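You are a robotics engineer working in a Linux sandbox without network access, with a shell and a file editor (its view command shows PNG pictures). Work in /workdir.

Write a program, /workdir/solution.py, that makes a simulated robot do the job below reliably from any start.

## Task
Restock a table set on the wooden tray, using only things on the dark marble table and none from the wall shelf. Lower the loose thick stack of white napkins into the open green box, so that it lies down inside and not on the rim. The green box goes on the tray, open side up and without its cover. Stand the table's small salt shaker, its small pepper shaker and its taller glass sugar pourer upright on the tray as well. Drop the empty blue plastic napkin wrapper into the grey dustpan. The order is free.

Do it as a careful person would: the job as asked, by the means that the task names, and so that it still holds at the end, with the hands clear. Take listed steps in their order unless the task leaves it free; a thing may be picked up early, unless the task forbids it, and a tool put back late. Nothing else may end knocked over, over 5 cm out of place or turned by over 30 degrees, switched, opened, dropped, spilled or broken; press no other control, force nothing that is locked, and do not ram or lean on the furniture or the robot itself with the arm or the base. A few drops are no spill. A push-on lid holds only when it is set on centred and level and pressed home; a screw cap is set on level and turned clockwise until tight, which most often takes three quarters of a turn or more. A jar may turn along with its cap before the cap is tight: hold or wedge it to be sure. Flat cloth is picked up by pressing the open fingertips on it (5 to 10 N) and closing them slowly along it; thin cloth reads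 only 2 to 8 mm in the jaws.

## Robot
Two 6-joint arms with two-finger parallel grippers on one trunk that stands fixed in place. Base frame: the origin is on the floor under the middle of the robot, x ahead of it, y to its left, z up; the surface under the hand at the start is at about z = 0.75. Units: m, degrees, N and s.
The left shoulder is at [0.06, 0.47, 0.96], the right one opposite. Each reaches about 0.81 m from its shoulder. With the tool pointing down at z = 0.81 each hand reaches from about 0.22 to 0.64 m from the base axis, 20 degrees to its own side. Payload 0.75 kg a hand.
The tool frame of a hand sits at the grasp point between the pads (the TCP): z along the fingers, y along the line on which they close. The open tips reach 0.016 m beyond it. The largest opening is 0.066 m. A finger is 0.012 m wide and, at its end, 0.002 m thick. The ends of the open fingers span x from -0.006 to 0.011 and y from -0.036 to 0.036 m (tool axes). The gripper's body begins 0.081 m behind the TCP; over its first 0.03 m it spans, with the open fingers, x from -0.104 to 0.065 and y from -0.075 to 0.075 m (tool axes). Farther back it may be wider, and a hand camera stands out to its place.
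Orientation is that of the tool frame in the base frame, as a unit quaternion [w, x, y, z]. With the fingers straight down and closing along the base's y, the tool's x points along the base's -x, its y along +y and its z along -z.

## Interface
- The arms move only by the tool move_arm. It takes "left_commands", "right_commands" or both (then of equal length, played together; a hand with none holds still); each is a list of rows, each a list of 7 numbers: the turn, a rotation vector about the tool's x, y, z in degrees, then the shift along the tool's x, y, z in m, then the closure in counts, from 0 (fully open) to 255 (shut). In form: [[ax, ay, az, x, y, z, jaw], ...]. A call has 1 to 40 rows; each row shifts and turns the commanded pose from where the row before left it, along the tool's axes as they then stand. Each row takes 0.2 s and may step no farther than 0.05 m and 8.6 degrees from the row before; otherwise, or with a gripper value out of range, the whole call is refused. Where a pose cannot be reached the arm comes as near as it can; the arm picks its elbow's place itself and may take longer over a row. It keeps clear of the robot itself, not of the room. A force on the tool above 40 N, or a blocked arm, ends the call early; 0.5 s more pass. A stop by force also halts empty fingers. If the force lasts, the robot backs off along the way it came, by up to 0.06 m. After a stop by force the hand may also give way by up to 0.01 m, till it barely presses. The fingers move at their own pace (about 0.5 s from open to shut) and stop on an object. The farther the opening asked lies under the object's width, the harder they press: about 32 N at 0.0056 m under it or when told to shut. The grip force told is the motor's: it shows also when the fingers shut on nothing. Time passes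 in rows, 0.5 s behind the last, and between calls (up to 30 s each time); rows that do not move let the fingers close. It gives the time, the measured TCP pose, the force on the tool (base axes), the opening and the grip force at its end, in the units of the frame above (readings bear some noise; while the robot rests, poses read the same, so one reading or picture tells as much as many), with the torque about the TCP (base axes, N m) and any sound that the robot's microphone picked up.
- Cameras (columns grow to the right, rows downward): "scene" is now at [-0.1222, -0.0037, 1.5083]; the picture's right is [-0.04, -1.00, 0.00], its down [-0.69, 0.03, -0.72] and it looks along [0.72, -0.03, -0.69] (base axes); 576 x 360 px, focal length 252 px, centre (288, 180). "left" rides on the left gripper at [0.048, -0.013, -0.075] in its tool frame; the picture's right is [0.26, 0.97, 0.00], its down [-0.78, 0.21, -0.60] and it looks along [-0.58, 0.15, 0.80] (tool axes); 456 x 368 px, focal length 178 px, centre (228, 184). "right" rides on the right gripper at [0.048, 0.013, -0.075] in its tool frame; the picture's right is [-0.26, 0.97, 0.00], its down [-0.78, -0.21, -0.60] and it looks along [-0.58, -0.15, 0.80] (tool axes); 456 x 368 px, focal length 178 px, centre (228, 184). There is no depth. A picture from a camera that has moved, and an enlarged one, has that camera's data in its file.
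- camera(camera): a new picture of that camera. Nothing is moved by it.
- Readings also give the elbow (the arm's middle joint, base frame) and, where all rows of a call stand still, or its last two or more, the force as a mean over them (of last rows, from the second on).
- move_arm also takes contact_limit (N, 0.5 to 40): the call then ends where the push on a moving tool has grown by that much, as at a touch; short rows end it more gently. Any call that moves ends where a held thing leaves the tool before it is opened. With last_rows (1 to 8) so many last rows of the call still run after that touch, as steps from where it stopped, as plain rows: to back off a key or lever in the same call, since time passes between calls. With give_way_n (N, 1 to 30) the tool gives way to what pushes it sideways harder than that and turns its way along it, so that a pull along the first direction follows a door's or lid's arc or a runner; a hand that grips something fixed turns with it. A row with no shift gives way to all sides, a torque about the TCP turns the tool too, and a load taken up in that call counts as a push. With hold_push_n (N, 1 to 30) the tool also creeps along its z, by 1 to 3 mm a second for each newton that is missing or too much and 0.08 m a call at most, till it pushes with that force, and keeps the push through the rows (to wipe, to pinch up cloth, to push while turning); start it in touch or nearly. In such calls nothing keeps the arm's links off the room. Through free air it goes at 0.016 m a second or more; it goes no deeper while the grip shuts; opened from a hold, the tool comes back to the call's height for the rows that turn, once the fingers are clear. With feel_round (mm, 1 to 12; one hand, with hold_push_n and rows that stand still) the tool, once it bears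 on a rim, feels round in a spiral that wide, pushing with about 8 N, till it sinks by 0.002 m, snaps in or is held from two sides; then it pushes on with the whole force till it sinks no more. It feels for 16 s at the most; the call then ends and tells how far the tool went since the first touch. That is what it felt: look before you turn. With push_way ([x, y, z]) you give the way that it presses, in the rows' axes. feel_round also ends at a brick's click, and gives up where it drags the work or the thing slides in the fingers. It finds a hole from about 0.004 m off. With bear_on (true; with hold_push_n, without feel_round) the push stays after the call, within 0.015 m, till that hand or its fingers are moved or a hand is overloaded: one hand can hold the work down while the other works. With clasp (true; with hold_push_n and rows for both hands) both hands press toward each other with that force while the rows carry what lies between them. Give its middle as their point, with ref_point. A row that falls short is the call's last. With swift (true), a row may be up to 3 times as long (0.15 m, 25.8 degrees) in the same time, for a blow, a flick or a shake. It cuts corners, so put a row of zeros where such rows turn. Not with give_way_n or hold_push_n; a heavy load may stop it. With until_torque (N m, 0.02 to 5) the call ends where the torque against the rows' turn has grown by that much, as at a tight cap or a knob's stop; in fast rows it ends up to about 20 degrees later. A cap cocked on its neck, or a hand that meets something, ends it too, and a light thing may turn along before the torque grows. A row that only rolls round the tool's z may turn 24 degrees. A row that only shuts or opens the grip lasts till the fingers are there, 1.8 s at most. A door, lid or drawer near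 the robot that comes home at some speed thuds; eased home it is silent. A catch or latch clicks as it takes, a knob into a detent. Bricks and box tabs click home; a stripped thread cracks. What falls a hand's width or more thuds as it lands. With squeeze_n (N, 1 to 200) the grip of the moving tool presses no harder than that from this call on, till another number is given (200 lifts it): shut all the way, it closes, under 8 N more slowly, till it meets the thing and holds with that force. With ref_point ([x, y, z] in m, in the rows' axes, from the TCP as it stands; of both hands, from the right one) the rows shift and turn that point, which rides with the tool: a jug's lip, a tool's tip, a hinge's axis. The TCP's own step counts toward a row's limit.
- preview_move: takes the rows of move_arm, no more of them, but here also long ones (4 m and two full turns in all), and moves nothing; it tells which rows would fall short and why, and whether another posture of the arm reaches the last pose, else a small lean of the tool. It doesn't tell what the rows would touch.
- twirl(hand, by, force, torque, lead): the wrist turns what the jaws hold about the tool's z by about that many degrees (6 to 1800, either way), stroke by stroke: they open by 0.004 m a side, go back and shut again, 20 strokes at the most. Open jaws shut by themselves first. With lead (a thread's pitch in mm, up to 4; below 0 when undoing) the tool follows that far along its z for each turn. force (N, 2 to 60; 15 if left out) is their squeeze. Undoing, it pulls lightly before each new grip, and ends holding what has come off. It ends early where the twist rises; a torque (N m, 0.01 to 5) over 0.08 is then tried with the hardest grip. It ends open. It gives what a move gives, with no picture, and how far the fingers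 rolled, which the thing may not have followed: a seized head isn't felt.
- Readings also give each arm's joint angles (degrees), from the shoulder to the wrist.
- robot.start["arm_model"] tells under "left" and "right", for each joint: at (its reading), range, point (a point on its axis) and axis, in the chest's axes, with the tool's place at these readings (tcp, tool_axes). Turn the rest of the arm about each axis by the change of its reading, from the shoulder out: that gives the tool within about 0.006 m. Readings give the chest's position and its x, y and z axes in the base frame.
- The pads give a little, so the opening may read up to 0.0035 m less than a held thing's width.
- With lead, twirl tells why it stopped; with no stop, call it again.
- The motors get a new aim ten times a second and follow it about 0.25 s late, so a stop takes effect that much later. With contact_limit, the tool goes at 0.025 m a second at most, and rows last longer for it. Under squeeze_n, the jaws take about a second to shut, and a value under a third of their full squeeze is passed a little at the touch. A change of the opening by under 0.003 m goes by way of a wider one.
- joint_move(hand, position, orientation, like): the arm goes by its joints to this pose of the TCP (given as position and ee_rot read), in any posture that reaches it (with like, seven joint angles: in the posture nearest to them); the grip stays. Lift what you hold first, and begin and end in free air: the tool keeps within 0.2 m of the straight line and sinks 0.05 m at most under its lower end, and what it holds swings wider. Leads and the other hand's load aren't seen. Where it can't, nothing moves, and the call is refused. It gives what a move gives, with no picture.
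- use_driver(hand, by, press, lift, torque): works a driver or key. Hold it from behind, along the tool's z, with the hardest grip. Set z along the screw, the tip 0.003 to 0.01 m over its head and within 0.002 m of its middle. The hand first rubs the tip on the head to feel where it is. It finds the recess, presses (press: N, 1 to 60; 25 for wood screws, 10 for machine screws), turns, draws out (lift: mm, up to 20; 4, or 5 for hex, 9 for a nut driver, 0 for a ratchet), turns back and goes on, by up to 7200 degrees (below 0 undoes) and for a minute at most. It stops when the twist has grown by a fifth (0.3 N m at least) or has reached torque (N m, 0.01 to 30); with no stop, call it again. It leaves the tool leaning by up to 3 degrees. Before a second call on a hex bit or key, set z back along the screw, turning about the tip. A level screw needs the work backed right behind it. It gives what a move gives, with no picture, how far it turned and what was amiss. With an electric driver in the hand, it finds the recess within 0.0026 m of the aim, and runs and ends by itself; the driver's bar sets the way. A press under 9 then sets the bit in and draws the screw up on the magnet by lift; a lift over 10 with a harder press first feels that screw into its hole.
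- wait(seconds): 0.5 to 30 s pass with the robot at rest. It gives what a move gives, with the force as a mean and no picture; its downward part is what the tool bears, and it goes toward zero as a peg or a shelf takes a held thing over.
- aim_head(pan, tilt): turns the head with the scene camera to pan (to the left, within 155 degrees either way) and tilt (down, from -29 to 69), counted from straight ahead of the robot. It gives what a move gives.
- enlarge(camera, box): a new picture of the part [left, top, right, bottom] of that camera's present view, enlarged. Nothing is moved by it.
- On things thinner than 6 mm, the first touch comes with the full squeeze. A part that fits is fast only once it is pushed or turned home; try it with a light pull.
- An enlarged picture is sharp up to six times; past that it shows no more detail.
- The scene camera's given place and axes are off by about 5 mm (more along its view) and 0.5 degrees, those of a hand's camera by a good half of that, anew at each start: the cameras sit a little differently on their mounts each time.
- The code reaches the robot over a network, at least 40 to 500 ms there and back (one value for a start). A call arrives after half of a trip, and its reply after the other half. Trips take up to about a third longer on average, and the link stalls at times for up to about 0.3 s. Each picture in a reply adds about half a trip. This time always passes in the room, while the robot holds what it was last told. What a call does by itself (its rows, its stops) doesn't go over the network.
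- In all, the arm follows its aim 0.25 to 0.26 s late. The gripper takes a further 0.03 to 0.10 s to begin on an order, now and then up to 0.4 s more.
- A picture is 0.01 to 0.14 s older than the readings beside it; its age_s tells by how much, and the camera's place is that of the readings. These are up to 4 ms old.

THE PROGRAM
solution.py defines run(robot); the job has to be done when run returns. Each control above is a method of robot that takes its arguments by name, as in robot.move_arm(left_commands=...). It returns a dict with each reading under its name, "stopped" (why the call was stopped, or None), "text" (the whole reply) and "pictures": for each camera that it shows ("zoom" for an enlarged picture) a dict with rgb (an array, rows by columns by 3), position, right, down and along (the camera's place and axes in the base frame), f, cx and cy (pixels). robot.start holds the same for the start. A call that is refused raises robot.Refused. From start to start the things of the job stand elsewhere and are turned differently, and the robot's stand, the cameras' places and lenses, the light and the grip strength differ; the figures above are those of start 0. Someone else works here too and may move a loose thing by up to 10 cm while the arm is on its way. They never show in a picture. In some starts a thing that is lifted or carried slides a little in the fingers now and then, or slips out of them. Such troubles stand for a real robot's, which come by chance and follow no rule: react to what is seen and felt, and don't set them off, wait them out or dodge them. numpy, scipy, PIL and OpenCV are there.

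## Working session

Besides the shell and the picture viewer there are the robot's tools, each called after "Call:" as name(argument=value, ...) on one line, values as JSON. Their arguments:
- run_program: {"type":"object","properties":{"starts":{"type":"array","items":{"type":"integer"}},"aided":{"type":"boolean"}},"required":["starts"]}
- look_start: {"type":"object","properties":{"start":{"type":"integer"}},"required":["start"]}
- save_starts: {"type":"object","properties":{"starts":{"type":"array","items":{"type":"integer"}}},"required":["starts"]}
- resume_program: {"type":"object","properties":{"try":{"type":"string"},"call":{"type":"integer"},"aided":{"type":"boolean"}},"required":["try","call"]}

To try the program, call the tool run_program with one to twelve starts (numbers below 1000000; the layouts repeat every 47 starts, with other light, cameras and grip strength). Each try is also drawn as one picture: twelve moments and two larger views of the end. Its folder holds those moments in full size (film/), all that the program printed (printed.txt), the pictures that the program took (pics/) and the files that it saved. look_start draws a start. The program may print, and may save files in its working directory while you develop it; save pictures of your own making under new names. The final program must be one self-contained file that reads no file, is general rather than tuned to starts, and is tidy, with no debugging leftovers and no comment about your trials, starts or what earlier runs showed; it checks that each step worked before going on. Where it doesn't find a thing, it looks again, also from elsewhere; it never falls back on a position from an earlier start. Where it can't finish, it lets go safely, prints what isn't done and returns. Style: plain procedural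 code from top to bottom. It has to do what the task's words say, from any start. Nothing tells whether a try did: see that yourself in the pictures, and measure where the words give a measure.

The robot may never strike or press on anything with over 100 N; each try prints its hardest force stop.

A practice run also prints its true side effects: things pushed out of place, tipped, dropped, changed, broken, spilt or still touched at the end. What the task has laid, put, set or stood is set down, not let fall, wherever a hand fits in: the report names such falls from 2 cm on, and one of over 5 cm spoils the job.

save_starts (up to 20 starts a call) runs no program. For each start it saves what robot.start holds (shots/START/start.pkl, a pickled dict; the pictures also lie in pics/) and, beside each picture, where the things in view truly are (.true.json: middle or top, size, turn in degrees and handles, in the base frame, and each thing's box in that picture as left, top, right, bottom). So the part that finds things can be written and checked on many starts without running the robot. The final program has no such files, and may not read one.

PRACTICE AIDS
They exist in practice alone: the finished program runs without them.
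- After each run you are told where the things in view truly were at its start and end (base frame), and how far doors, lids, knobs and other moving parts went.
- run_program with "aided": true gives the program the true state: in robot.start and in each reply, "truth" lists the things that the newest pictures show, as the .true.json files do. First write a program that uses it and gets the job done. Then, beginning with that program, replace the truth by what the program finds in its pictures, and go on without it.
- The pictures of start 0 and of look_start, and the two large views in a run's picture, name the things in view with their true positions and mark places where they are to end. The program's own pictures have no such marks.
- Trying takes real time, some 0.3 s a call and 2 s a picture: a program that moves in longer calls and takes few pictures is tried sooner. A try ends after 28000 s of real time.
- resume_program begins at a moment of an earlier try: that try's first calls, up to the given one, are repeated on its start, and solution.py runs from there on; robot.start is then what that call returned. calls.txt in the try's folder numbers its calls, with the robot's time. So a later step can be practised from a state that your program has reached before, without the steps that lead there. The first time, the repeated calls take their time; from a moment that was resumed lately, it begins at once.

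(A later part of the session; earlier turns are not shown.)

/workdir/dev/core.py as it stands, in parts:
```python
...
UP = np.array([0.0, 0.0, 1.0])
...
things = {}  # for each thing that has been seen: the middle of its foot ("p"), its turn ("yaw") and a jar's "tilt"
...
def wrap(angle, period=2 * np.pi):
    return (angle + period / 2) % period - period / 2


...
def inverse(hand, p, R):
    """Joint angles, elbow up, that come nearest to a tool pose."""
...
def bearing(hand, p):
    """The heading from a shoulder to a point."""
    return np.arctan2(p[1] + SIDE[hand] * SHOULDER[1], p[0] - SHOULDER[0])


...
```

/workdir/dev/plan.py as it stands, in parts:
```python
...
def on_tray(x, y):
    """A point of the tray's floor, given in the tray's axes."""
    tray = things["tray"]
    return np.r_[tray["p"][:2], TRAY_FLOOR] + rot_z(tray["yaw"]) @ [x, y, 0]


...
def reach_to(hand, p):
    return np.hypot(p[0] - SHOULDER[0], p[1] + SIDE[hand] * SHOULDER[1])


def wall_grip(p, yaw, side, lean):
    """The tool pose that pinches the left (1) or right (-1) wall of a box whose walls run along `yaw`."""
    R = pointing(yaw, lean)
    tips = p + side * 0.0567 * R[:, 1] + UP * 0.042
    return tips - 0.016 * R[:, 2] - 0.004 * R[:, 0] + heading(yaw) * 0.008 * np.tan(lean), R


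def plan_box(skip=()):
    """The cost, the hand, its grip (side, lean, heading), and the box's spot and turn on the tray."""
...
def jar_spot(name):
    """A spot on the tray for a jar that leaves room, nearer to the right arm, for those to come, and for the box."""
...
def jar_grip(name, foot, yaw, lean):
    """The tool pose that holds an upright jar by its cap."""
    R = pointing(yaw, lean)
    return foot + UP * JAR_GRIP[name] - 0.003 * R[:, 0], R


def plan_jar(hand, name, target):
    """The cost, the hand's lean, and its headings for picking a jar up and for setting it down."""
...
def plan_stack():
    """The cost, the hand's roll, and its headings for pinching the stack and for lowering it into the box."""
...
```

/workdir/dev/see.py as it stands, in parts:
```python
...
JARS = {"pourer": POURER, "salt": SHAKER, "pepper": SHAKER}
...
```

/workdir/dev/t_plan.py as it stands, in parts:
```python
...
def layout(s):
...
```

Call:
resume_program(try="041_start42", call=62, aided=true)

```text
start 42: the program ran to its end; ended at 123 s after 0 calls; force stops 3, the hardest at 40 N; side effects: sugar is still touched; picture: runs/045_start42/film.png
truly, at the start (base frame, m): napkin stack middle [0.37, 0.28, 0.767]; spare napkin box top [0.303, 0.05, 0.753], turned 63.0 degrees; spare napkin box middle [0.303, 0.05, 0.78], turned 63.0 degrees; tray top [0.571, -0.036, 0.759], turned -94.0 degrees; salt shaker middle [0.264, -0.114, 0.794], turned -104.0 degrees; pepper shaker middle [0.263, -0.2, 0.794], turned -143.0 degrees; sugar pourer middle [0.277, -0.361, 0.817], turned -115.0 degrees; napkin wrapper middle [0.533, 0.521, 0.763]; dustpan top [0.6, 0.29, 0.755], turned 0.0 degrees; wooden tray middle [0.571, -0.036, 0.781], turned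 -94.0 degrees; dustpan middle [0.562, 0.29, 0.782], turned 0.0 degrees; standing paper napkin middle [0.599, -0.39, 0.84], its own corners [[0.598, -0.358, 0.79], [0.603, -0.422, 0.79], [0.605, -0.432, 0.888], [0.592, -0.348, 0.888]], 8% lying open
truly, at the end (base frame, m): napkin stack middle [0.37, 0.28, 0.767]; spare napkin box top [0.303, 0.05, 0.753], turned 63.0 degrees; spare napkin box middle [0.303, 0.05, 0.78], turned 63.0 degrees; tray top [0.571, -0.036, 0.759], turned -94.0 degrees; salt shaker middle [0.264, -0.114, 0.794], turned -104.0 degrees; pepper shaker middle [0.263, -0.2, 0.794], turned -143.0 degrees; sugar pourer middle [0.603, -0.121, 0.847], turned 166.0 degrees; napkin wrapper middle [0.599, 0.28, 0.77]; dustpan top [0.6, 0.29, 0.755], turned 0.0 degrees; wooden tray middle [0.571, -0.036, 0.781], turned -94.0 degrees; spare napkin box base middle [0.82, -0.05, 0.757], turned -90.0 degrees; standing paper napkin middle [0.599, -0.39, 0.84], its own corners [[0.598, -0.358, 0.79], [0.603, -0.422, 0.79], [0.605, -0.432, 0.888], [0.592, -0.348, 0.888]], 8% lying open; full napkin box middle [0.6, -0.39, 0.785], turned -82.0 degrees; full napkin box base middle [0.6, -0.39, 0.757], turned -82.0 degrees; napkin box middle [0.88, 0.1, 0.78], turned -90.0 degrees; dustpan middle [0.562, 0.29, 0.782], turned 0.0 degrees
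stopped in row 4 (right hand): the force on the tool passed its limit at 40 N (the readings are from after the stop); the commanded pose is now the measured one
{'right_position': [0.6127, -0.1095, 0.9001], 'right_ee_rot': [0.266, -0.329, 0.904, 0.067], 'right_contact_force': [-8.8, -6.5, -3.8], 'right_moment': [0.01, 0.07, 0.04], 'right_opening': 0.053, 'right_grasp_force': 27.8, 'right_joint angles': [32.9, 46.7, 0.0, 53.4, 0.9, 48.2, -7.5], 'right_elbow': [0.2777, -0.3297, 1.1201]}
[('sugar pourer', [0.603, -0.121, 0.847], 8)]
[]
```

Call:
resume_program(try="041_start42", call=63, aided=true)

```text
start 42: the program ran to its end; ended at 125 s after 0 calls; force stops 3, the hardest at 40 N; side effects: none; picture: runs/046_start42/film.png
truly, at the start (base frame, m): napkin stack middle [0.37, 0.28, 0.767]; spare napkin box top [0.303, 0.05, 0.753], turned 63.0 degrees; spare napkin box middle [0.303, 0.05, 0.78], turned 63.0 degrees; tray top [0.571, -0.036, 0.759], turned -94.0 degrees; salt shaker middle [0.264, -0.114, 0.794], turned -104.0 degrees; pepper shaker middle [0.263, -0.2, 0.794], turned -143.0 degrees; sugar pourer middle [0.277, -0.361, 0.817], turned -115.0 degrees; napkin wrapper middle [0.533, 0.521, 0.763]; dustpan top [0.6, 0.29, 0.755], turned 0.0 degrees; wooden tray middle [0.571, -0.036, 0.781], turned -94.0 degrees; dustpan middle [0.562, 0.29, 0.782], turned 0.0 degrees; standing paper napkin middle [0.599, -0.39, 0.84], its own corners [[0.598, -0.358, 0.79], [0.603, -0.422, 0.79], [0.605, -0.432, 0.888], [0.592, -0.348, 0.888]], 8% lying open
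truly, at the end (base frame, m): napkin stack middle [0.37, 0.28, 0.767]; spare napkin box top [0.303, 0.05, 0.753], turned 63.0 degrees; spare napkin box middle [0.303, 0.05, 0.78], turned 63.0 degrees; tray top [0.571, -0.036, 0.759], turned -94.0 degrees; salt shaker middle [0.264, -0.114, 0.794], turned -104.0 degrees; pepper shaker middle [0.263, -0.2, 0.794], turned -143.0 degrees; sugar pourer middle [0.594, -0.126, 0.826], turned 166.0 degrees; napkin wrapper middle [0.599, 0.28, 0.77]; dustpan top [0.6, 0.29, 0.755], turned 0.0 degrees; wooden tray middle [0.571, -0.036, 0.781], turned -94.0 degrees; spare napkin box base middle [0.82, -0.05, 0.757], turned -90.0 degrees; standing paper napkin middle [0.599, -0.39, 0.84], its own corners [[0.598, -0.358, 0.79], [0.603, -0.422, 0.79], [0.605, -0.432, 0.888], [0.592, -0.348, 0.888]], 8% lying open; full napkin box middle [0.6, -0.39, 0.785], turned -82.0 degrees; full napkin box base middle [0.6, -0.39, 0.757], turned -82.0 degrees; napkin box middle [0.88, 0.1, 0.78], turned -90.0 degrees; dustpan middle [0.562, 0.29, 0.782], turned 0.0 degrees
None
{'right_position': [0.6136, -0.1083, 0.9032], 'right_ee_rot': [0.269, -0.328, 0.903, 0.068], 'right_contact_force': [-12.9, -9.7, -2.9], 'right_mean force': [-15.5, -10.68, -4.82], 'right_moment': [0.04, -0.19, 0.02], 'right_opening': 0.066, 'right_grasp_force': 0.1, 'right_joint angles': [33.0, 46.7, 0.0, 52.9, 0.9, 48.3, -7.5], 'right_elbow': [0.2811, -0.328, 1.1206]}
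[('sugar pourer', [0.594, -0.126, 0.826], 0)]
[]
```

```bash
cd /workdir; cp dev/solution_v1_17of17.py solution.py; ls runs | tail -6
```

```text
041_start46
042_start42
043_start42
044_start42
045_start42
046_start42
```

```bash
cd /workdir; grep -H "passed its limit" runs/0[23]*/log.txt | sed 's/STOP.*row/row/; s/(right hand).*//; s/(left hand).*//' | cut -c6-170 | tail -40; ls -d runs/0[23]*/log.txt | wc -l; echo; grep -n "def follow" -A32 dev/core.py; grep -n "^def move" -A16 dev/core.py; cat dev/off.py | head -40; cat dev/ed.py; ls dev shots | head -120 | tr '\n' ' '
```

```text
020_start0/log.txt:[177] t=306.9 r p=[ 0.5849 -0.1252  0.8691] err=[ 0.6 -0.2 -1.7] rot=0.2 F=[5. 4. 0.] open=0.0013 grip=31.3 row 1 
021_start10/log.txt:[202] t=297.0 r p=[ 0.6138 -0.2575  0.9665] err=[ 3.7  6.2 40.9] rot=3.9 F=[-9. -2. -3.] open=0.0536 grip=31.6 row 4 
021_start10/log.txt:[203] t=299.8 r p=[ 0.62   -0.2543  0.9664] err=[10.   9.5 88.8] rot=7.9 F=[-2. -1.  1.] open=0.0536 grip=30.4 row 12 
021_start10/log.txt:[204] t=303.5 r p=[ 0.6227 -0.2536  0.9657] err=[12.6 10.2 88.1] rot=9.8 F=[-0. -1. -0.] open=0.0536 grip=30.1 row 16 
021_start10/log.txt:[205] t=307.2 r p=[ 0.6223 -0.2541  0.965 ] err=[12.2  9.7 87.4] rot=9.9 F=[-8. -3. -2.] open=0.0535 grip=30.4 row 15 
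021_start15/log.txt:[52] t=100.1 r p=[ 0.4688 -0.4281  0.8963] err=[ 5.8  1.8 23.3] rot=3.6 F=[-4.  0.  2.] open=0.0661 grip=0.1 row 4 
022_start16/log.txt:[118] t=209.6 r p=[ 0.4482 -0.0846  0.8502] err=[-223.6 -189.3   38.4] rot=5.8 F=[-20. -15.  -2.] open=0.0546 grip=0.1 row 16 
022_start16/log.txt:[120] t=215.2 r p=[ 0.4523 -0.0792  0.8462] err=[-198.4 -183.1   74.1] rot=7.9 F=[-20. -16.  -0.] open=0.0546 grip=0.1 row 2 
022_start16/log.txt:[130] t=230.3 r p=[ 0.4507 -0.0891  0.8522] err=[-220.7 -192.6   40.4] rot=5.8 F=[-23. -18.   1.] open=0.0546 grip=0.1 row 2 
022_start16/log.txt:[133] t=236.7 r p=[ 0.4572 -0.0843  0.8409] err=[-193.1 -187.1   68.8] rot=7.7 F=[-14. -11.  -0.] open=0.0546 grip=0.0 row 2 
022_start16/log.txt:[143] t=252.3 r p=[ 0.4509 -0.088   0.8504] err=[-220.9 -192.7   38.6] rot=5.4 F=[-20. -16.  -0.] open=0.0546 grip=0.1 row 2 
022_start16/log.txt:[146] t=258.8 r p=[ 0.4575 -0.0805  0.8425] err=[-193.2 -184.5   70.4] rot=8.5 F=[-21. -17.  -0.] open=0.0546 grip=0.1 row 2 
022_start16/log.txt:[201] t=347.1 r p=[ 0.4377 -0.0767  0.8505] err=[-234.  -180.8   38.7] rot=6.2 F=[-19. -14.  -1.] open=0.055 grip=0.1 row 3 
022_start16/log.txt:[204] t=353.7 r p=[ 0.4456 -0.0694  0.8471] err=[-204.9 -172.8   75. ] rot=8.3 F=[-19. -15.  -1.] open=0.055 grip=0.1 row 3 
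022_start16/log.txt:[214] t=369.3 r p=[ 0.4456 -0.083   0.8506] err=[-225.7 -184.8   38.8] rot=5.0 F=[-22. -17.  -1.] open=0.055 grip=0.0 row 2 
022_start16/log.txt:[218] t=376.5 r p=[ 0.453  -0.0751  0.8465] err=[-197.1 -176.9   74.5] rot=8.1 F=[-21. -17.  -0.] open=0.055 grip=0.1 row 2 
022_start17/log.txt:[106] t=207.3 l p=[0.3545 0.0628 0.8444] err=[-429.1  752.7   24.4] rot=2.7 F=[-15.  28.   0.] open=0.066 grip=0.0 row 2 
022_start17/log.txt:[110] t=215.3 l p=[0.3578 0.0582 0.8391] err=[-421.9  720.7   54.7] rot=4.9 F=[ 14. -28.   5.] open=0.0659 grip=0.0 row 2 
022_start17/log.txt:[123] t=234.5 l p=[0.3484 0.0592 0.8339] err=[-435.2  749.1   13.9] rot=2.6 F=[ 13. -29.   4.] open=0.0657 grip=0.0 row 2 
022_start20/log.txt:[205] t=397.9 l p=[0.5492 0.0628 0.8472] err=[ -1.8   1.2 -13.4] rot=1.1 F=[ 25. -27.  -3.] open=0.0543 grip=0.0 row 6 
028_start19/log.txt:[62] t=162.1 r p=[ 0.6978 -0.1699  0.9183] err=[-0.3 -0.5 -7.9] rot=0.7 F=[-2. -1. -2.] open=0.0515 grip=28.5 row 2 
028_start21/log.txt:[61] t=139.7 r p=[ 0.6273 -0.1052  0.9124] err=[ -1.2  -3.2 -14.8] rot=1.7 F=[-24. -15.  -6.] open=0.053 grip=31.8 row 1 
029_start25/log.txt:[240] t=436.4 l p=[0.3138 0.2814 0.7873] err=[ 1.5  4.2 -1.1] rot=0.4 F=[ 4. -2. -4.] open=0.0596 grip=0.0 row 4 
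032_start25/log.txt:[174] t=268.7 l p=[0.296  0.0631 0.8259] err=[-1.2 -2.8 20. ] rot=0.5 F=[-5.  7.  3.] open=0.0188 grip=26.2 row 7 
035_start491/log.txt:[59] t=107.0 r p=[ 0.6184 -0.1021  0.9106] err=[ -1.1  -0.9 -15.9] rot=1.0 F=[-1. -1. -3.] open=0.0528 grip=32.5 row 2 
103

191:def follow(hand, poses, opening=None, **options):
192-    """Go through a list of true tool poses, leading each joint by its friction. Returns why it stopped, if it did."""
193-    arm = arms[hand]
194-    path = [joints_for(hand, p, R) for p, R in poses]
195-    goal = arm["jaw"] if opening is None else jaw_counts(opening)
196-    jaws = np.interp(np.arange(len(path)), [-1, min(len(path) - 1, 7)], [arm["jaw"], goal]).round().astype(int).tolist()
197-    for first in range(0, len(path), 18):
198-        last, lag, rows = arm["q"], arm["lag"], []
199-        commanded = forward(hand, last + lag)
200-        for q, jaw in zip(path[first:first + 18], jaws[first:]):
201-            lag = np.clip(lag + 4 * (q - last), -FRICTION_LAG, FRICTION_LAG)
202-            aim = forward(hand, q + lag)
203-            rows += rows_between(commanded, aim, jaw)
204-            commanded, last, arm["jaw"] = aim, q, jaw
205-        before = arm["q"]
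206-        stopped = note(state["robot"].move_arm(**{hand + "_commands": rows[:40]}, **options))
207-        if stopped:
208-            arm["lag"] = np.zeros(6)
209-            devmove(hand, *poses[-1], stopped)  # DEV
210-            return stopped
211-        slack = np.where(np.abs(arm["q"] - before) > FRICTION_LAG, 0, last - arm["q"])
212-        arm["lag"] = np.clip(lag + slack, -FRICTION_LAG, FRICTION_LAG)
213-    devmove(hand, *poses[-1], None)  # DEV
214-    p, R = tool_pose(hand)
215-    astray = np.linalg.norm(p - poses[-1][0]) > 0.04 or np.linalg.norm(to_vector(R @ poses[-1][1].T)) > 0.25
216-    astray and log("STOP fell short")  # DEV
217-    return "fell short" if astray else None
218-
219-
220-def bearing(hand, p):
221-    """The heading from a shoulder to a point."""
222-    return np.arctan2(p[1] + SIDE[hand] * SHOULDER[1], p[0] - SHOULDER[0])
223-
246:def move(hand, p, R=None, step=0.03, within=None, opening=None, **options):
247-    """Go straight to a true tool pose, and correct until the tool is `within` that distance of it."""
248-    p = np.asarray(p, float)
249-    R = tool_pose(hand)[1] if R is None else R
250-    gap = np.inf
251-    for _ in range(5):
252-        stopped = follow(hand, line(hand, tool_pose(hand), (p, R), step), opening, **options)
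253-        at, axes = tool_pose(hand)
254-        before, gap = gap, max(np.linalg.norm(at - p), np.linalg.norm(to_vector(axes @ R.T)) / 10)
255-        if stopped or within is None or gap < within or gap > max(0.7 * before, 0.008):
256-            break
257-    return stopped
258-
259-
260-def shift(hand, by, **options):
261-    return move(hand, tool_pose(hand)[0] + by, **options)
262-
import sys; sys.path.insert(0,'/workdir/dev')
from vload import *
for f in ('core','see','plan'): exec(open(f'/workdir/dev/{f}.py').read())
np.set_printoptions(precision=3,suppress=True,linewidth=200)
def log(*a): pass
NAME={'stack':'napkin stack','box':'spare napkin box','tray':'tray_top','dustpan':'dustpan_top','wrapper':'napkin wrapper','pourer':'sugar pourer','salt':'salt shaker','pepper':'pepper shaker'}
def use(r):
    state['table colour']=r['colour']; things.clear(); things.update(r['things']); return r['views'][0]
def draw(v,shape=None,p=None,R=None,t=None):
    im=v['rgb'][...,::-1].copy() if t is None else cv2.cvtColor((tint(v,t).clip(0,1)*255).astype(np.uint8),cv2.COLOR_GRAY2BGR)
    if 'hidden' in v: im[v['hidden']]=im[v['hidden']]//2+np.uint8([40,0,0])
    if shape is not None:
        pts,_=outline(v,shape,p,R)
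        for u in project(v,p+pts@R.T): cv2.circle(im,tuple(np.clip(u,-9,9999).astype(int)),1,(0,0,255),-1)
    return im
def sheet(ims,n=2,w=576,h=360):
    ims=[cv2.resize(i,(w,h),interpolation=cv2.INTER_AREA) for i in ims]
    while len(ims)%n: ims.append(ims[0]*0)
    cv2.imwrite('/workdir/dev/g.png',np.vstack([np.hstack(ims[i:i+n]) for i in range(0,len(ims),n)]))
def sub(f,a,b,new):
    s=open(f).read(); i=s.index(a); j=s.index(b,i); open(f,'w').write(s[:i]+new+s[j:])
def rep(f,a,b):
    s=open(f).read(); assert s.count(a)==1,(f,a,s.count(a)); open(f,'w').write(s.replace(a,b))
dev: NOTES.md act.py act_old.py bak core.py devlib.py ed.py ends.py exp1.py exp10.py exp11.py exp12.py exp13.py exp2.py exp3.py exp4.py exp5.py exp6.py exp7.py exp8.py exp9.py exp_drop.py final.py g.png g2.png grid.py jar_new.py kin.py lib.py lines.pkl m1.png mk.sh mk_surveys.py mont.py o.png off.py plan.py reg.py see.py see_020.py show.sh solution_v1_17of17.py sum.py t1.py t2.py t_air.py t_col.py t_deck.py t_fit.py t_jar2.py t_jar3.py t_jar4.py t_jarset.py t_lag.py t_lag2.py t_ly.py t_lyset.py t_mask.py t_misc.py t_mount.py t_plan.py t_prof.py t_reg.py t_see.py t_survey.py t_top.py t_tray.py tab.py tab2.py vload.py  shots: 0 1 10 1000 1001 1002 1003 1004 1005 1006 1007 1008 1009 1010 1011 1012 1013 1014 1015 1016 11 12 13 14 15 16 17 18 19 2 20 21 22 23 24 25 26 27 28 29 3 4 5 6 7 8 9 
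```

```bash
cd /workdir; for d in runs/039_start* runs/035_start49*; do echo "== $d"; awk '/found tray/{f=1} {print}' $d/log.txt | grep -E "^\[[0-9]+\] t=.* r p=" | awk '/open=0.05[0-9]* grip=[23]/' | head -6 | cut -c1-130; done | head -120; cat dev/t_plan.py | head -40
```

```text
== runs/039_start1002
[52] t=107.3 r p=[ 0.4634 -0.4247  0.8702] jaws F=[-4. -1.  4.] open=0.0531 grip=33.1 
[54] t=113.2 r p=[ 0.6797 -0.2011  0.9366] err=[-0.   0.5 -4.6] rot=0.5 F=[8. 3. 1.] open=0.0529 grip=32.5 
[57] t=116.5 r p=[ 0.6803 -0.2023  0.9227] err=[ 0.8 -0.7 -1.6] rot=0.2 F=[ 4. -0.  2.] open=0.0529 grip=31.8 
[58] t=119.2 r p=[ 0.6812 -0.2012  0.8792] err=[1.7 0.3 2.9] rot=0.3 F=[-0. -0.  4.] open=0.0529 grip=32.1 
== runs/039_start486
[53] t=97.2 r p=[ 0.2154 -0.3622  0.8708] jaws F=[-1.  4.  7.] open=0.0529 grip=32.2 
[55] t=104.4 r p=[ 0.5636 -0.0942  0.933 ] err=[-2.5 -0.3 -8.8] rot=1.0 F=[-18. -17.  -5.] open=0.0529 grip=32.9 
[58] t=107.3 r p=[ 0.5668 -0.0943  0.9263] err=[ 0.3 -0.4  1.5] rot=0.2 F=[3. 2. 2.] open=0.0529 grip=32.6 
[59] t=110.0 r p=[ 0.5686 -0.0942  0.879 ] err=[ 2.1 -0.4  2.3] rot=0.5 F=[3. 3. 4.] open=0.0529 grip=32.8 
== runs/039_start942
[52] t=117.9 r p=[ 0.3269 -0.332   0.8736] jaws F=[-0. -2.  7.] open=0.054 grip=31.2 
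[54] t=125.0 r p=[ 0.6529 -0.2153  0.9426] err=[ 2.9  0.3 -2. ] rot=0.2 F=[ 3. -0.  2.] open=0.054 grip=31.5 
[57] t=128.7 r p=[ 0.65   -0.217   0.9275] err=[ 0.4 -1.1 -0.1] rot=0.2 F=[4. 0. 2.] open=0.054 grip=32.3 
[58] t=131.8 r p=[ 0.6502 -0.2149  0.883 ] err=[0.7 1.  3.4] rot=0.3 F=[8. 2. 6.] open=0.054 grip=31.9 
== runs/039_start943
[53] t=96.4 r p=[ 0.2014 -0.3341  0.8715] jaws F=[-1.  3.  8.] open=0.0533 grip=32.8 
[55] t=103.7 r p=[ 0.5726 -0.147   0.9407] err=[ 1.5  1.5 -1.8] rot=0.6 F=[4. 2. 3.] open=0.0533 grip=32.4 
[58] t=106.5 r p=[ 0.5703 -0.1489  0.9236] err=[-0.4 -0.3 -1.9] rot=0.5 F=[13.  9. -1.] open=0.0533 grip=32.5 
[59] t=109.4 r p=[ 0.5724 -0.1468  0.8826] err=[1.7 1.8 5. ] rot=0.8 F=[4. 4. 5.] open=0.0533 grip=32.5 
[60] t=110.5 r p=[ 0.5731 -0.1471  0.8825] err=[2.4 1.5 4.9] rot=0.7 F=[11.  9.  8.] open=0.0533 grip=32.3 
== runs/039_start945
[53] t=98.1 r p=[ 0.3176 -0.3251  0.8725] jaws F=[ 0. -2.  8.] open=0.0529 grip=21.7 
[55] t=104.5 r p=[ 0.6303 -0.1668  0.9437] err=[1.2 0.3 0.1] rot=0.2 F=[3. 3. 2.] open=0.053 grip=22.7 
[58] t=106.9 r p=[ 0.6289 -0.1663  0.9256] err=[-0.   0.7 -1. ] rot=0.2 F=[4. 3. 3.] open=0.053 grip=22.0 
[59] t=109.6 r p=[ 0.6326 -0.1679  0.8906] err=[ 3.7 -0.8 12. ] rot=1.2 F=[1. 2. 8.] open=0.053 grip=21.8 
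[60] t=110.8 r p=[ 0.634  -0.1672  0.8902] err=[ 5.1 -0.1 11.7] rot=1.9 F=[ 3.  0. 12.] open=0.053 grip=21.6 
[61] t=112.4 r p=[ 0.6339 -0.1674  0.8909] jaws F=[-1.  0.  1.] open=0.053 grip=21.8 
== runs/039_start952
[54] t=94.5 r p=[ 0.2574 -0.3972  0.8726] jaws F=[ 4. -3.  8.] open=0.0537 grip=25.0 
[56] t=101.6 r p=[ 0.5749 -0.1451  0.9407] err=[ 1.3 -0.7 -2.9] rot=0.8 F=[-19. -11.  -7.] open=0.0537 grip=25.4 
[59] t=103.8 r p=[ 0.5731 -0.1446  0.9252] err=[-0.3 -0.2 -1.4] rot=0.3 F=[2. 0. 3.] open=0.0537 grip=25.5 
[60] t=106.4 r p=[ 0.5747 -0.1427  0.8815] err=[1.3 1.7 2.9] rot=0.5 F=[0. 1. 5.] open=0.0537 grip=25.3 
== runs/039_start953
[51] t=105.4 r p=[ 0.417  -0.434   0.8716] jaws F=[-0. -2.  7.] open=0.0536 grip=32.6 
[53] t=111.7 r p=[ 0.6532 -0.1947  0.942 ] err=[ 1.9  2.8 -0.6] rot=0.3 F=[2. 0. 2.] open=0.0536 grip=31.7 
[56] t=115.1 r p=[ 0.651  -0.1993  0.927 ] err=[-0.1 -1.6  1.4] rot=0.1 F=[5. 3. 3.] open=0.0536 grip=32.6 
[57] t=116.1 r p=[ 0.6517 -0.1982  0.9247] err=[ 0.6 -0.5 -0.8] rot=0.1 F=[-24. -12.  -5.] open=0.0536 grip=32.3 
[58] t=119.0 r p=[ 0.653  -0.1952  0.8809] err=[1.9 2.5 3.3] rot=0.3 F=[1. 0. 4.] open=0.0536 grip=32.5 
== runs/039_start956
[52] t=95.4 r p=[ 0.2241 -0.3569  0.8716] jaws F=[-1.  5.  8.] open=0.053 grip=32.7 
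[54] t=102.8 r p=[ 0.5744 -0.0878  0.9358] err=[-1.2 -3.1 -6.8] rot=1.3 F=[-18. -16.  -6.] open=0.053 grip=32.1 
[57] t=105.2 r p=[ 0.5766 -0.0837  0.9271] err=[0.7 0.8 1.5] rot=0.3 F=[2. 3. 2.] open=0.053 grip=32.3 
[58] t=107.9 r p=[ 0.5789 -0.0841  0.8846] err=[3.  0.4 7. ] rot=0.5 F=[-2. -2.  5.] open=0.053 grip=32.6 
[59] t=109.0 r p=[ 0.5801 -0.0831  0.8847] err=[4.2 1.4 7.1] rot=1.4 F=[ 2. -0.  9.] open=0.053 grip=32.1 
== runs/039_start964
[57] t=112.8 r p=[ 0.3369 -0.3699  0.8715] jaws F=[ 1. -2.  6.] open=0.0535 grip=25.7 
[59] t=119.2 r p=[ 0.6007 -0.156   0.9442] err=[ 2.6 -1.4  1.7] rot=0.3 F=[2. 1. 2.] open=0.0535 grip=25.6 
[62] t=122.5 r p=[ 0.5978 -0.1545  0.9248] err=[-0.1  0.1 -0.7] rot=0.2 F=[3. 2. 2.] open=0.0535 grip=25.4 
[63] t=125.3 r p=[ 0.5994 -0.152   0.8825] err=[1.5 2.6 5. ] rot=0.5 F=[2. 1. 5.] open=0.0535 grip=25.1 
== runs/039_start966
[65] t=109.6 r p=[ 0.3906 -0.3475  0.872 ] jaws F=[ 0. -2.  8.] open=0.0537 grip=23.9 
[67] t=115.0 r p=[ 0.6136 -0.1515  0.9364] err=[ 0.7  0.2 -6.6] rot=0.4 F=[23. 13. -2.] open=0.0537 grip=23.7 
[70] t=116.9 r p=[ 0.6126 -0.1522  0.9255] err=[ 0.1 -0.5 -0.4] rot=0.2 F=[24. 13. -2.] open=0.0537 grip=23.2 
[71] t=119.5 r p=[ 0.6131 -0.1503  0.8859] err=[0.6 1.4 7.9] rot=0.9 F=[5. 2. 2.] open=0.0537 grip=23.4 
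[72] t=120.4 r p=[ 0.6121 -0.1513  0.8789] err=[-0.4  0.3  0.9] rot=0.3 F=[-9. -5.  0.] open=0.0537 grip=23.7 
== runs/039_start993
[51] t=93.7 r p=[ 0.3675 -0.4598  0.8731] jaws F=[ 0. -3.  9.] open=0.054 grip=21.7 
[53] t=99.6 r p=[ 0.6152 -0.2248  0.9438] err=[ 1.3 -0.1 -0.2] rot=0.1 F=[ 3. -0.  2.] open=0.054 grip=21.4 
[56] t=102.1 r p=[ 0.6139 -0.2247  0.9267] err=[ 0.2  0.1 -0.4] rot=0.2 F=[ 3. -0.  2.] open=0.054 grip=21.3 
[57] t=104.8 r p=[ 0.6156 -0.2236  0.8823] err=[1.9 1.2 3.2] rot=0.5 F=[4. 2. 7.] open=0.054 grip=21.4 
== runs/039_start996
[52] t=100.7 r p=[ 0.4018 -0.402   0.8725] jaws F=[ 0. -2.  7.] open=0.0529 grip=23.7 
[54] t=106.9 r p=[ 0.6824 -0.2048  0.9447] err=[ 1.2 -0.9  1.2] rot=0.3 F=[5. 1. 4.] open=0.0529 grip=23.9 
[57] t=109.9 r p=[ 0.681  -0.2034  0.9258] err=[-0.1  0.7 -0.7] rot=0.2 F=[5. 2. 4.] open=0.0529 grip=23.7 
[58] t=112.7 r p=[ 0.6838 -0.2044  0.8822] err=[ 2.7 -0.2  3.8] rot=0.5 F=[1. 2. 4.] open=0.0529 grip=23.9 
== runs/035_start490
[54] t=96.4 r p=[ 0.2855 -0.3211  0.8722] jaws F=[-0. -2.  7.] open=0.0532 grip=28.6 
[56] t=103.1 r p=[ 0.6645 -0.2154  0.9426] err=[ 1.8  0.  -0.6] rot=0.8 F=[5. 1. 3.] open=0.0531 grip=28.3 
[59] t=105.5 r p=[ 0.6631 -0.2151  0.925 ] err=[ 0.6  0.6 -1.2] rot=0.2 F=[4. 2. 2.] open=0.0531 grip=28.8 
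[60] t=108.1 r p=[ 0.6639 -0.216   0.8817] err=[ 1.4 -0.4  3.5] rot=0.5 F=[5. 4. 4.] open=0.0531 grip=28.8 
== runs/035_start491
[53] t=96.7 r p=[ 0.2737 -0.3649  0.8726] jaws F=[ 3. -2.  9.] open=0.0528 grip=33.0 
[55] t=103.4 r p=[ 0.6234 -0.0994  0.9413] err=[ 3.8  1.9 -2.3] rot=0.8 F=[4. 4. 3.] open=0.0528 grip=32.9 
[58] t=105.9 r p=[ 0.6194 -0.1047  0.9128] err=[ -0.1  -3.5 -13.7] rot=1.6 F=[27. 19. -6.] open=0.0528 grip=33.4 
[59] t=107.0 r p=[ 0.6184 -0.1021  0.9106] err=[ -1.1  -0.9 -15.9] rot=1.0 F=[-1. -1. -3.] open=0.0528 grip=32.5 STOP stopped in r
[60] t=109.0 r p=[ 0.6223 -0.101   0.884 ] err=[2.7 0.2 5.4] rot=0.7 F=[16.  9. 11.] open=0.0528 grip=32.9 
[61] t=110.0 r p=[ 0.6218 -0.1009  0.884 ] err=[2.2 0.3 5.4] rot=0.8 F=[17. 11. 11.] open=0.0528 grip=32.9 
== runs/035_start492
[69] t=106.6 r p=[ 0.3182 -0.3642  0.8719] jaws F=[-0. -1.  4.] open=0.0539 grip=29.1 
[71] t=112.8 r p=[ 0.6268 -0.1606  0.941 ] err=[ 3.9  0.7 -2. ] rot=0.5 F=[5. 2. 3.] open=0.0539 grip=28.3 
[74] t=115.1 r p=[ 0.6216 -0.1619  0.9212] err=[-1.5 -0.6 -4.7] rot=0.8 F=[11.  6.  0.] open=0.0539 grip=28.5 
[75] t=115.8 r p=[ 0.623  -0.1631  0.9207] err=[-0.1 -1.8 -5.3] rot=0.5 F=[12.  6. -6.] open=0.0539 grip=28.4 
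[76] t=116.6 r p=[ 0.6202 -0.1606  0.9222] err=[-2.9  0.7 -3.7] rot=0.8 F=[ -5.  -3. -12.] open=0.0539 grip=28.0 
[77] t=117.5 r p=[ 0.6252 -0.1609  0.9255] err=[ 2.1  0.5 -0.4] rot=0.6 F=[12.  7. -8.] open=0.0539 grip=28.2 
== runs/035_start493
[53] t=95.4 r p=[ 0.3732 -0.406   0.8733] jaws F=[-0. -2.  7.] open=0.053 grip=28.7 
[55] t=101.7 r p=[ 0.6511 -0.1641  0.9433] err=[ 0.5 -0.3 -1. ] rot=0.2 F=[2. 0. 3.] open=0.053 grip=28.9 
[58] t=104.3 r p=[ 0.6501 -0.1645  0.9265] err=[-0.  -0.5 -0.8] rot=0.3 F=[3. 1. 2.] open=0.053 grip=28.6 
[59] t=106.9 r p=[ 0.652  -0.1619  0.8822] err=[1.9 2.1 3. ] rot=0.6 F=[ 0. -0.  4.] open=0.053 grip=28.5 
== runs/035_start494
[52] t=106.1 r p=[ 0.349  -0.3684  0.8705] jaws F=[ 0. -2.  7.] open=0.0535 grip=27.2 
[54] t=112.5 r p=[ 0.6066 -0.1487  0.9423] err=[-1.4  1.7  0.8] rot=0.5 F=[3. 2. 2.] open=0.0535 grip=26.5 
[57] t=115.9 r p=[ 0.6089 -0.1498  0.9239] err=[ 1.4  0.6 -0.6] rot=0.1 F=[1. 2. 2.] open=0.0535 grip=26.7 
[58] t=118.8 r p=[ 0.6086 -0.1512  0.8788] err=[ 1.1 -0.8  2.3] rot=0.3 F=[3. 3. 4.] open=0.0535 grip=27.0 
== runs/035_start496
[52] t=93.3 r p=[ 0.4374 -0.3455  0.872 ] jaws F=[-1. -2.  6.] open=0.0536 grip=21.0 
[53] t=97.9 r p=[ 0.6066 -0.1526  0.9309] err=[ -0.4  -0.5 -12.1] rot=1.3 F=[ 1. -0.  2.] open=0.0536 grip=20.9 
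[56] t=100.2 r p=[ 0.6062 -0.1514  0.9182] err=[-0.4  0.6 -7.8] rot=0.9 F=[23. 14. -2.] open=0.0536 grip=20.9 
[57] t=101.0 r p=[ 0.6063 -0.1524  0.9173] err=[-0.3 -0.4 -8.7] rot=0.7 F=[28. 17. -5.] open=0.0536 grip=20.7 
[58] t=103.2 r p=[ 0.6078 -0.1528  0.8947] err=[ 1.1 -0.8 16.7] rot=1.1 F=[5. 2. 2.] open=0.0536 grip=20.7 
[59] t=104.7 r p=[ 0.6072 -0.1511  0.8811] err=[0.5 0.9 3.1] rot=0.9 F=[6. 2. 3.] open=0.0536 grip=20.4 
== runs/035_start497
[53] t=101.8 r p=[ 0.4368 -0.2966  0.8728] jaws F=[-1. -1.  6.] open=0.0536 grip=32.7 
[55] t=107.6 r p=[ 0.723  -0.2028  0.9371] err=[-0.4  0.6 -6.7] rot=0.5 F=[10.  4.  2.] open=0.0535 grip=32.4 
[58] t=110.4 r p=[ 0.7228 -0.2047  0.9198] err=[-0.2 -1.  -7. ] rot=0.8 F=[24.  9. -4.] open=0.0535 grip=32.5 
[59] t=111.4 r p=[ 0.7231 -0.2035  0.9201] err=[ 0.1  0.2 -6.7] rot=0.7 F=[ 9.  4. -9.] open=0.0535 grip=31.9 
[60] t=112.3 r p=[ 0.7225 -0.2051  0.9195] err=[-0.5 -1.3 -7.3] rot=0.8 F=[ 12.   4. -11.] open=0.0535 grip=32.6 
[61] t=113.2 r p=[ 0.7227 -0.2042  0.9206] err=[-0.3 -0.5 -6.2] rot=0.5 F=[ 12.   4. -13.] open=0.0535 grip=32.7 
== runs/035_start499
[52] t=96.2 r p=[ 0.2723 -0.3901  0.8728] jaws F=[ 0. -3.  8.] open=0.0539 grip=25.8 
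[54] t=102.9 r p=[ 0.5797 -0.1382  0.9409] err=[ 2.6 -1.2 -2.9] rot=0.7 F=[-0. -1.  2.] open=0.0539 grip=25.6 
[57] t=105.7 r p=[ 0.5767 -0.1374  0.9222] err=[-0.2 -0.5 -4.6] rot=0.4 F=[11.  5. -1.] open=0.0539 grip=26.0 
[58] t=106.5 r p=[ 0.575  -0.1375  0.9203] err=[-1.9 -0.6 -6.5] rot=0.7 F=[ -4.  -4. -11.] open=0.0539 grip=25.5 
[59] t=107.4 r p=[ 0.576  -0.1363  0.9239] err=[-0.9  0.6 -3. ] rot=0.6 F=[ 7.  5. -8.] open=0.0539 grip=25.2 
[60] t=108.3 r p=[ 0.5773 -0.1372  0.9229] err=[ 0.4 -0.2 -4. ] rot=0.1 F=[22. 15. -4.] open=0.0539 grip=25.6 
import sys,glob,json,time
for f in ('core','see','plan'): exec(open(f'/workdir/dev/{f}.py').read())
np.set_printoptions(precision=3,suppress=True,linewidth=200)
D=lambda a:int(round(np.degrees(wrap(a))))
def layout(s):
    d={}
    for f in glob.glob(f'/workdir/shots/{s}/pics/*.true.json'):
        for t in json.load(open(f))['things']: d[t['name']+('T' if 'top' in t else '')]=t
    things.clear(); P=lambda t:np.r_[t.get('centre',t.get('top'))[:2],TABLE]
    things['deck']={'p':UP*TABLE,'yaw':0}
    for n,k,y in(('stack','napkin stack',7),('box','spare napkin box',0),('tray','trayT',90),('dustpan','dustpanT',0),('wrapper','napkin wrapper',105),('pourer','sugar pourer',0),('salt','salt shaker',0),('pepper','pepper shaker',0)):
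        things[n]={'p':P(d[k]),'yaw':np.radians(d[k].get('yaw',0)+y)}
    things['cream box']={'p':things['stack']['p']+[.23,-.67,0],'yaw':.14}
def one(a):
    global BEHIND
    s,BEHIND=a
    layout(s); t=time.time(); out=f'{s:2d} '; cs=[]
    del things['wrapper']
    for n in JARS:
        spot=jar_spot(n); c,l,a,b=plan_jar('right',n,on_tray(*spot)); out+=f'{n[:2]} c{c:.1f} l{D(l)} | '; things[n]={'p':on_tray(*spot),'yaw':0}; cs.append(c)
    c,r,a,b=plan_stack(); out+=f'stk c{c:.1f} r{D(r)} {D(a)} {D(b)} | '; del things['stack']; cs.append(c)
    c,h,side,l,a,spot,turn=plan_box(); c-=10*reach_to("left",on_tray(*spot)); out+=f'box {h[0]} c{c:.1f} s{side} l{D(l)} {D(a)} {(spot*1000).round().astype(int)} {D(turn+things["tray"]["yaw"])}'; cs.append(c)
    P=[things[n]['p'] for n in JARS]; cs.append(min(np.linalg.norm(P[i]-P[j]) for i,j in((0,1),(0,2),(1,2)))*1000)
    return out+f' {time.time()-t:.1f}s',cs
if __name__=='__main__':
  from multiprocessing import Pool
  for B in map(float,sys.argv[1:]):
    o=Pool(2).map(one,[(s,B) for s in range(30)]); c=np.array([x[1] for x in o])
    print(B,'mean',c.mean(0),'max',c.max(0),'min gap',c[:,-1].min())
    for x in o:
        if max(x[1][:5])>6: print(x[0])
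```

```bash
cd /workdir; cp -r dev/core.py dev/see.py dev/plan.py dev/act.py dev/bak/ ; mkdir -p dev/v1; cp dev/core.py dev/see.py dev/plan.py dev/act.py dev/v1/; cat > dev/t_elbow.py <<'E'
import sys,glob,json,time
SRC=sys.argv[1]
for f in ('core','see','plan'): exec(open(f'/workdir/{SRC}/{f}.py').read())
np.set_printoptions(precision=1,suppress=True,linewidth=200)
D=lambda a:int(round(np.degrees(wrap(a))))
src=open('/workdir/dev/t_plan.py').read(); exec(src[src.index('def layout'):src.index('def one')])
def elbow(h,p,R): return D(inverse(h,p,R)[2])
def one(s):
    layout(s); out=f'{s:2d} '; es=[]; cs=[]
    del things['wrapper']
    for n in JARS:
        spot=jar_spot(n); c,l,a,b=plan_jar('right',n,on_tray(*spot))
        e=elbow('right',*jar_grip(n,on_tray(*spot)+UP*.062,b,l)); es.append(e); cs.append(c)
        out+=f'{n[:2]} c{c:4.1f} l{D(l):2d} e{e:3d} r{reach_to("right",on_tray(*spot)):.2f} pk{D(a-bearing("right",things[n]["p"])):4d}| '; things[n]={'p':on_tray(*spot),'yaw':0}
    c,r,a,b=plan_stack(); del things['stack']; cs.append(c)
    c,h,side,l,a,spot,turn=plan_box(); c-=10*reach_to("left",on_tray(*spot)); cs.append(c)
    e=elbow(h,*wall_grip(on_tray(*spot)+UP*.062,turn+things['tray']['yaw'],side,l)); es.append(e)
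    out+=f'box {h[0]} c{c:.1f} l{D(l)} e{e}'
    P=[things[n]['p'] for n in JARS]; g=min(np.linalg.norm(P[i]-P[j]) for i,j in((0,1),(0,2),(1,2)))*1000
    return out+f' gap {g:.0f}',es,cs
if __name__=='__main__':
    from multiprocessing import Pool
    o=Pool(2).map(one,range(30))
    if len(sys.argv)>2:
        for x in o: print(x[0])
    e=np.array([x[1] for x in o]); c=np.array([x[2] for x in o]); print('elbow mean',e.mean(0),'min',e.min(0),'n<56',(e<56).sum(0),'cost mean',c.mean(0),'max',c.max(0))
E
time python3 dev/t_elbow.py dev/v1 all
```

```text
 0 po c 2.8 l40 e 58 r0.66 pk  60| sa c 3.2 l30 e 56 r0.62 pk  60| pe c 2.9 l10 e 71 r0.54 pk -60| box r c3.3 l40 e61 gap 74
 1 po c 3.6 l50 e 53 r0.70 pk  60| sa c 3.3 l30 e 56 r0.63 pk -60| pe c 2.5 l10 e 62 r0.56 pk -15| box r c4.8 l50 e56 gap 71
 2 po c 2.9 l30 e 58 r0.63 pk  75| sa c 2.9 l30 e 64 r0.60 pk  75| pe c 2.2 l10 e 80 r0.51 pk  30| box r c3.4 l30 e63 gap 86
 3 po c 5.1 l30 e 68 r0.61 pk -90| sa c 1.8 l10 e 76 r0.52 pk  30| pe c 1.7 l10 e 81 r0.50 pk -30| box r c3.4 l30 e72 gap 86
 4 po c 2.9 l30 e 54 r0.64 pk  60| sa c12.2 l30 e 54 r0.64 pk -60| pe c 2.4 l10 e 70 r0.53 pk  45| box r c3.4 l30 e65 gap 79
 5 po c 3.1 l30 e 54 r0.64 pk  75| sa c 2.4 l10 e 62 r0.56 pk -30| pe c 2.1 l10 e 71 r0.53 pk -60| box r c2.5 l30 e56 gap 74
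 6 po c 2.4 l30 e 69 r0.60 pk  75| sa c 2.1 l10 e 77 r0.52 pk -15| pe c 5.2 l 0 e 77 r0.49 pk -30| box r c2.1 l20 e65 gap 74
 7 po c 2.7 l40 e 66 r0.64 pk -60| sa c 2.6 l10 e 61 r0.57 pk  30| pe c 1.8 l10 e 71 r0.53 pk  30| box r c3.1 l30 e59 gap 74
 8 po c 3.5 l40 e 56 r0.67 pk  75| sa c 3.9 l40 e 59 r0.63 pk -60| pe c 2.3 l10 e 64 r0.55 pk  30| box r c3.1 l40 e59 gap 74
 9 po c 3.1 l40 e 56 r0.67 pk  60| sa c 4.8 l30 e 58 r0.63 pk -75| pe c 2.5 l10 e 64 r0.55 pk  45| box r c3.7 l30 e52 gap 74
10 po c 3.0 l40 e 58 r0.66 pk -60| sa c 2.8 l20 e 64 r0.59 pk  15| pe c 2.6 l20 e 73 r0.55 pk  75| box r c3.8 l30 e50 gap 74
11 po c 4.0 l40 e 48 r0.68 pk  75| sa c 9.1 l30 e 41 r0.66 pk -60| pe c 2.8 l10 e 54 r0.58 pk   0| box r c4.5 l30 e46 gap 71
12 po c 3.5 l30 e 68 r0.61 pk  90| sa c 1.8 l10 e 76 r0.52 pk -30| pe c 1.9 l10 e 81 r0.50 pk  45| box r c3.4 l30 e72 gap 86
13 po c 2.8 l40 e 64 r0.65 pk  60| sa c 2.8 l30 e 65 r0.61 pk  60| pe c 2.2 l10 e 75 r0.53 pk -30| box r c3.1 l30 e56 gap 86
14 po c 3.2 l40 e 64 r0.63 pk  75| sa c 3.5 l30 e 53 r0.62 pk  60| pe c 3.5 l 0 e 69 r0.51 pk -30| box r c2.1 l30 e67 gap 87
15 po c 2.8 l40 e 56 r0.67 pk  60| sa c 3.7 l40 e 59 r0.63 pk  60| pe c 2.6 l10 e 64 r0.55 pk  45| box r c3.5 l50 e72 gap 74
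16 po c 5.7 l40 e 63 r0.63 pk -90| sa c 4.8 l20 e 78 r0.56 pk -60| pe c 3.2 l 0 e 79 r0.48 pk -45| box l c5.1 l20 e61 gap 79
17 po c 2.7 l30 e 56 r0.64 pk -60| sa c 1.5 l20 e 77 r0.55 pk  45| pe c 2.0 l10 e 73 r0.53 pk -45| box l c2.6 l20 e62 gap 87
18 po c 4.1 l40 e 51 r0.68 pk -75| sa c 3.9 l20 e 55 r0.61 pk  75| pe c 1.9 l10 e 61 r0.56 pk -15| box r c3.8 l50 e64 gap 67
19 po c 4.6 l50 e 51 r0.70 pk  75| sa c 3.8 l30 e 58 r0.63 pk  75| pe c 2.1 l20 e 65 r0.58 pk  60| box r c5.5 l40 e55 gap 67
20 po c 3.4 l40 e 56 r0.67 pk  75| sa c 3.9 l40 e 59 r0.63 pk  60| pe c 2.5 l10 e 64 r0.55 pk -45| box r c3.9 l30 e52 gap 74
21 po c 4.1 l40 e 53 r0.68 pk  90| sa c 2.8 l20 e 56 r0.59 pk -60| pe c 3.3 l10 e 59 r0.56 pk -60| box l c3.4 l30 e57 gap 74
22 po c 3.4 l30 e 53 r0.64 pk  75| sa c 3.2 l10 e 61 r0.57 pk -60| pe c 1.9 l10 e 71 r0.53 pk -45| box r c3.2 l30 e59 gap 74
23 po c 3.1 l40 e 63 r0.65 pk  75| sa c 2.7 l10 e 57 r0.58 pk  30| pe c 2.4 l10 e 71 r0.54 pk -60| box r c3.3 l30 e58 gap 74
24 po c 2.6 l30 e 63 r0.62 pk  75| sa c 1.9 l10 e 71 r0.54 pk  15| pe c 1.8 l10 e 79 r0.51 pk -30| box r c3.8 l20 e56 gap 74
25 po c 2.2 l30 e 67 r0.61 pk -60| sa c 2.2 l10 e 76 r0.52 pk -45| pe c 3.7 l 0 e 70 r0.51 pk -60| box r c3.3 l30 e69 gap 86
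26 po c 2.3 l30 e 58 r0.63 pk -60| sa c 1.8 l10 e 68 r0.55 pk  15| pe c 1.8 l10 e 75 r0.52 pk -45| box r c3.4 l30 e58 gap 74
27 po c 4.0 l50 e 49 r0.71 pk  60| sa c 4.7 l40 e 55 r0.66 pk  45| pe c 3.2 l30 e 68 r0.59 pk  75| box r c3.9 l50 e66 gap 74
28 po c 2.8 l30 e 53 r0.64 pk -60| sa c 2.6 l10 e 61 r0.57 pk -30| pe c 1.9 l10 e 71 r0.53 pk -45| box r c3.2 l30 e59 gap 74
29 po c 3.3 l30 e 68 r0.61 pk  90| sa c 2.4 l10 e 76 r0.52 pk -15| pe c 3.1 l10 e 81 r0.50 pk -45| box r c3.2 l30 e72 gap 86
elbow mean [58.5 63.  70.5 60.6] min [48 41 54 46] n<56 [10  5  1  5] cost mean [3.3 3.5 2.5 3.6 3.5] max [ 5.7 12.2  5.2  6.2  5.5]
real	0m47.238s
user	1m28.456s
sys	0m0.258s
```

```bash
cd /workdir; grep -n "^def cost" -A9 dev/plan.py; grep -n "^def set_down" -A58 dev/act.py; grep -n "\*\*options" dev/*.py | grep -E "dev/(core|act|plan|see)\.py"; grep -n "^def ramp" -B2 -A3 dev/*.py | head -20
```

```text
88:def cost(hand, p, R, opening, skip=(), lift=0.06):
89-    """How awkward and how cramped a tool pose is, with some lift from it; above 10 it won't do."""
90-    awkward = max(strain(hand, p, R), strain(hand, p + UP * lift, R))
91-    if awkward > 10:
92-        return awkward + 10
93-    return awkward + 10 * np.exp(-(clearance(p + hand_points(opening) @ R.T, skip) - 0.003) / 0.008)
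94-
95-
96-def route(hand, p, R, step, lowest):
97-    """Tool poses up, across and down to a pose, at the least height that keeps the hand and its load clear."""
193:def set_down(hand, p, R):
194-    """Lower the tool to a pose and a little beyond it, till what it holds bears on something. Says if it got down."""
195-    for allowed in (0.002, 0.012, 0.012):
196-        stopped = move(hand, p - UP * 0.003, R, step=0.005)
197-        bears = stopped or arms[hand]["force"][2] > 15
198-        if tool_pose(hand)[0][2] - p[2] < (0.012 if bears else allowed):
199-            return holding(hand)
200-        if bears:
201-            break
202-    return False
203-
204-
205-def release(hand):
206-    """Lower whatever a hand may still hold straight down, and let go of it."""
207-    p, R = tool_pose(hand)
208-    if len(arms[hand]["load"]):
209-        set_down(hand, p - UP * ((p + arms[hand]["load"] @ R.T)[:, 2].min() - TABLE), R)
210-        arms[hand]["load"] = NOTHING
211-    if arms[hand]["jaw"]:
212-        let_go(hand, FULL_OPENING)
213-
214-
215-def put_back(hand, p, R):
216-    """Set down what the hand still holds where it was picked up."""
217-    if holding(hand):
218-        travel(hand, p + UP * 0.03, R, 0.025, tool_pose(hand)[0][2] + 0.01)
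219-        set_down(hand, p, R)
220-
221-
222-def put_on_tray(hand, name, held, spot, turn, opening):
223-    """Carry a gripped thing to a spot on the tray, turned so far from the tray's own heading, and set it down."""
224-    def over(height):
225-        return tool_for((on_tray(*spot) + UP * height, rot_z(things["tray"]["yaw"] + turn)), held)
226-
227-    start = tool_pose(hand)
228-    state["set down"].discard(name)
229-    hold_as(hand, name, held)
230-    arrived = carry(hand, lambda: over(0.062), "tray")
231-    if arrived:
232-        move(hand, *over(0.045), step=0.012, within=0.002)
233-    if arrived and holding(hand) and set_down(hand, *over(0)):
234-        state["set down"].add(name)
235-    else:
236-        put_back(hand, *start)
237-    leave(hand, name, held)
238-    let_go(hand, opening)
239-
240-
241-# --------------------------------------------------------------- the wrapper
242-def wrapper_in_pan():
243-    pan = things["dustpan"]
244-    x, y, _ = (things["wrapper"]["p"] - pan["p"]) @ rot_z(pan["yaw"])
245-    log("wrapper in pan", round(x * 1000), round(y * 1000))  # DEV
246-    return -0.04 < x < 0.055 and abs(y) < 0.05
247-
248-
249-def over_dustpan(hand, offset, R):
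250-    """Take the wrapper to just over the dustpan, leaning the hand out if that is far. Says whether it got there."""
251-    glance("dustpan")
dev/core.py:191:def follow(hand, poses, opening=None, **options):
dev/core.py:206:        stopped = note(state["robot"].move_arm(**{hand + "_commands": rows[:40]}, **options))
dev/core.py:246:def move(hand, p, R=None, step=0.03, within=None, opening=None, **options):
dev/core.py:252:        stopped = follow(hand, line(hand, tool_pose(hand), (p, R), step), opening, **options)
dev/core.py:260:def shift(hand, by, **options):
dev/core.py:261:    return move(hand, tool_pose(hand)[0] + by, **options)
dev/core.py:264:def set_jaws(hand, opening, rows=2, **options):
dev/core.py:270:    stopped = note(state["robot"].move_arm(**{hand + "_commands": commands}, **options))
dev/see.py-6-
dev/see.py-7-
dev/see.py:8:def ramp(values, low, high):
dev/see.py-9-    return np.clip((values - low) / (high - low), 0, 1)
dev/see.py-10-
dev/see.py-11-
--
dev/see_020.py-6-
dev/see_020.py-7-
dev/see_020.py:8:def ramp(values, low, high):
dev/see_020.py-9-    return np.clip((values - low) / (high - low), 0, 1)
dev/see_020.py-10-
dev/see_020.py-11-
--
dev/solution_v1_17of17.py-501-
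dev/solution_v1_17of17.py-502-
dev/solution_v1_17of17.py:503:def ramp(values, low, high):
dev/solution_v1_17of17.py-504-    return np.clip((values - low) / (high - low), 0, 1)
dev/solution_v1_17of17.py-505-
dev/solution_v1_17of17.py-506-
```

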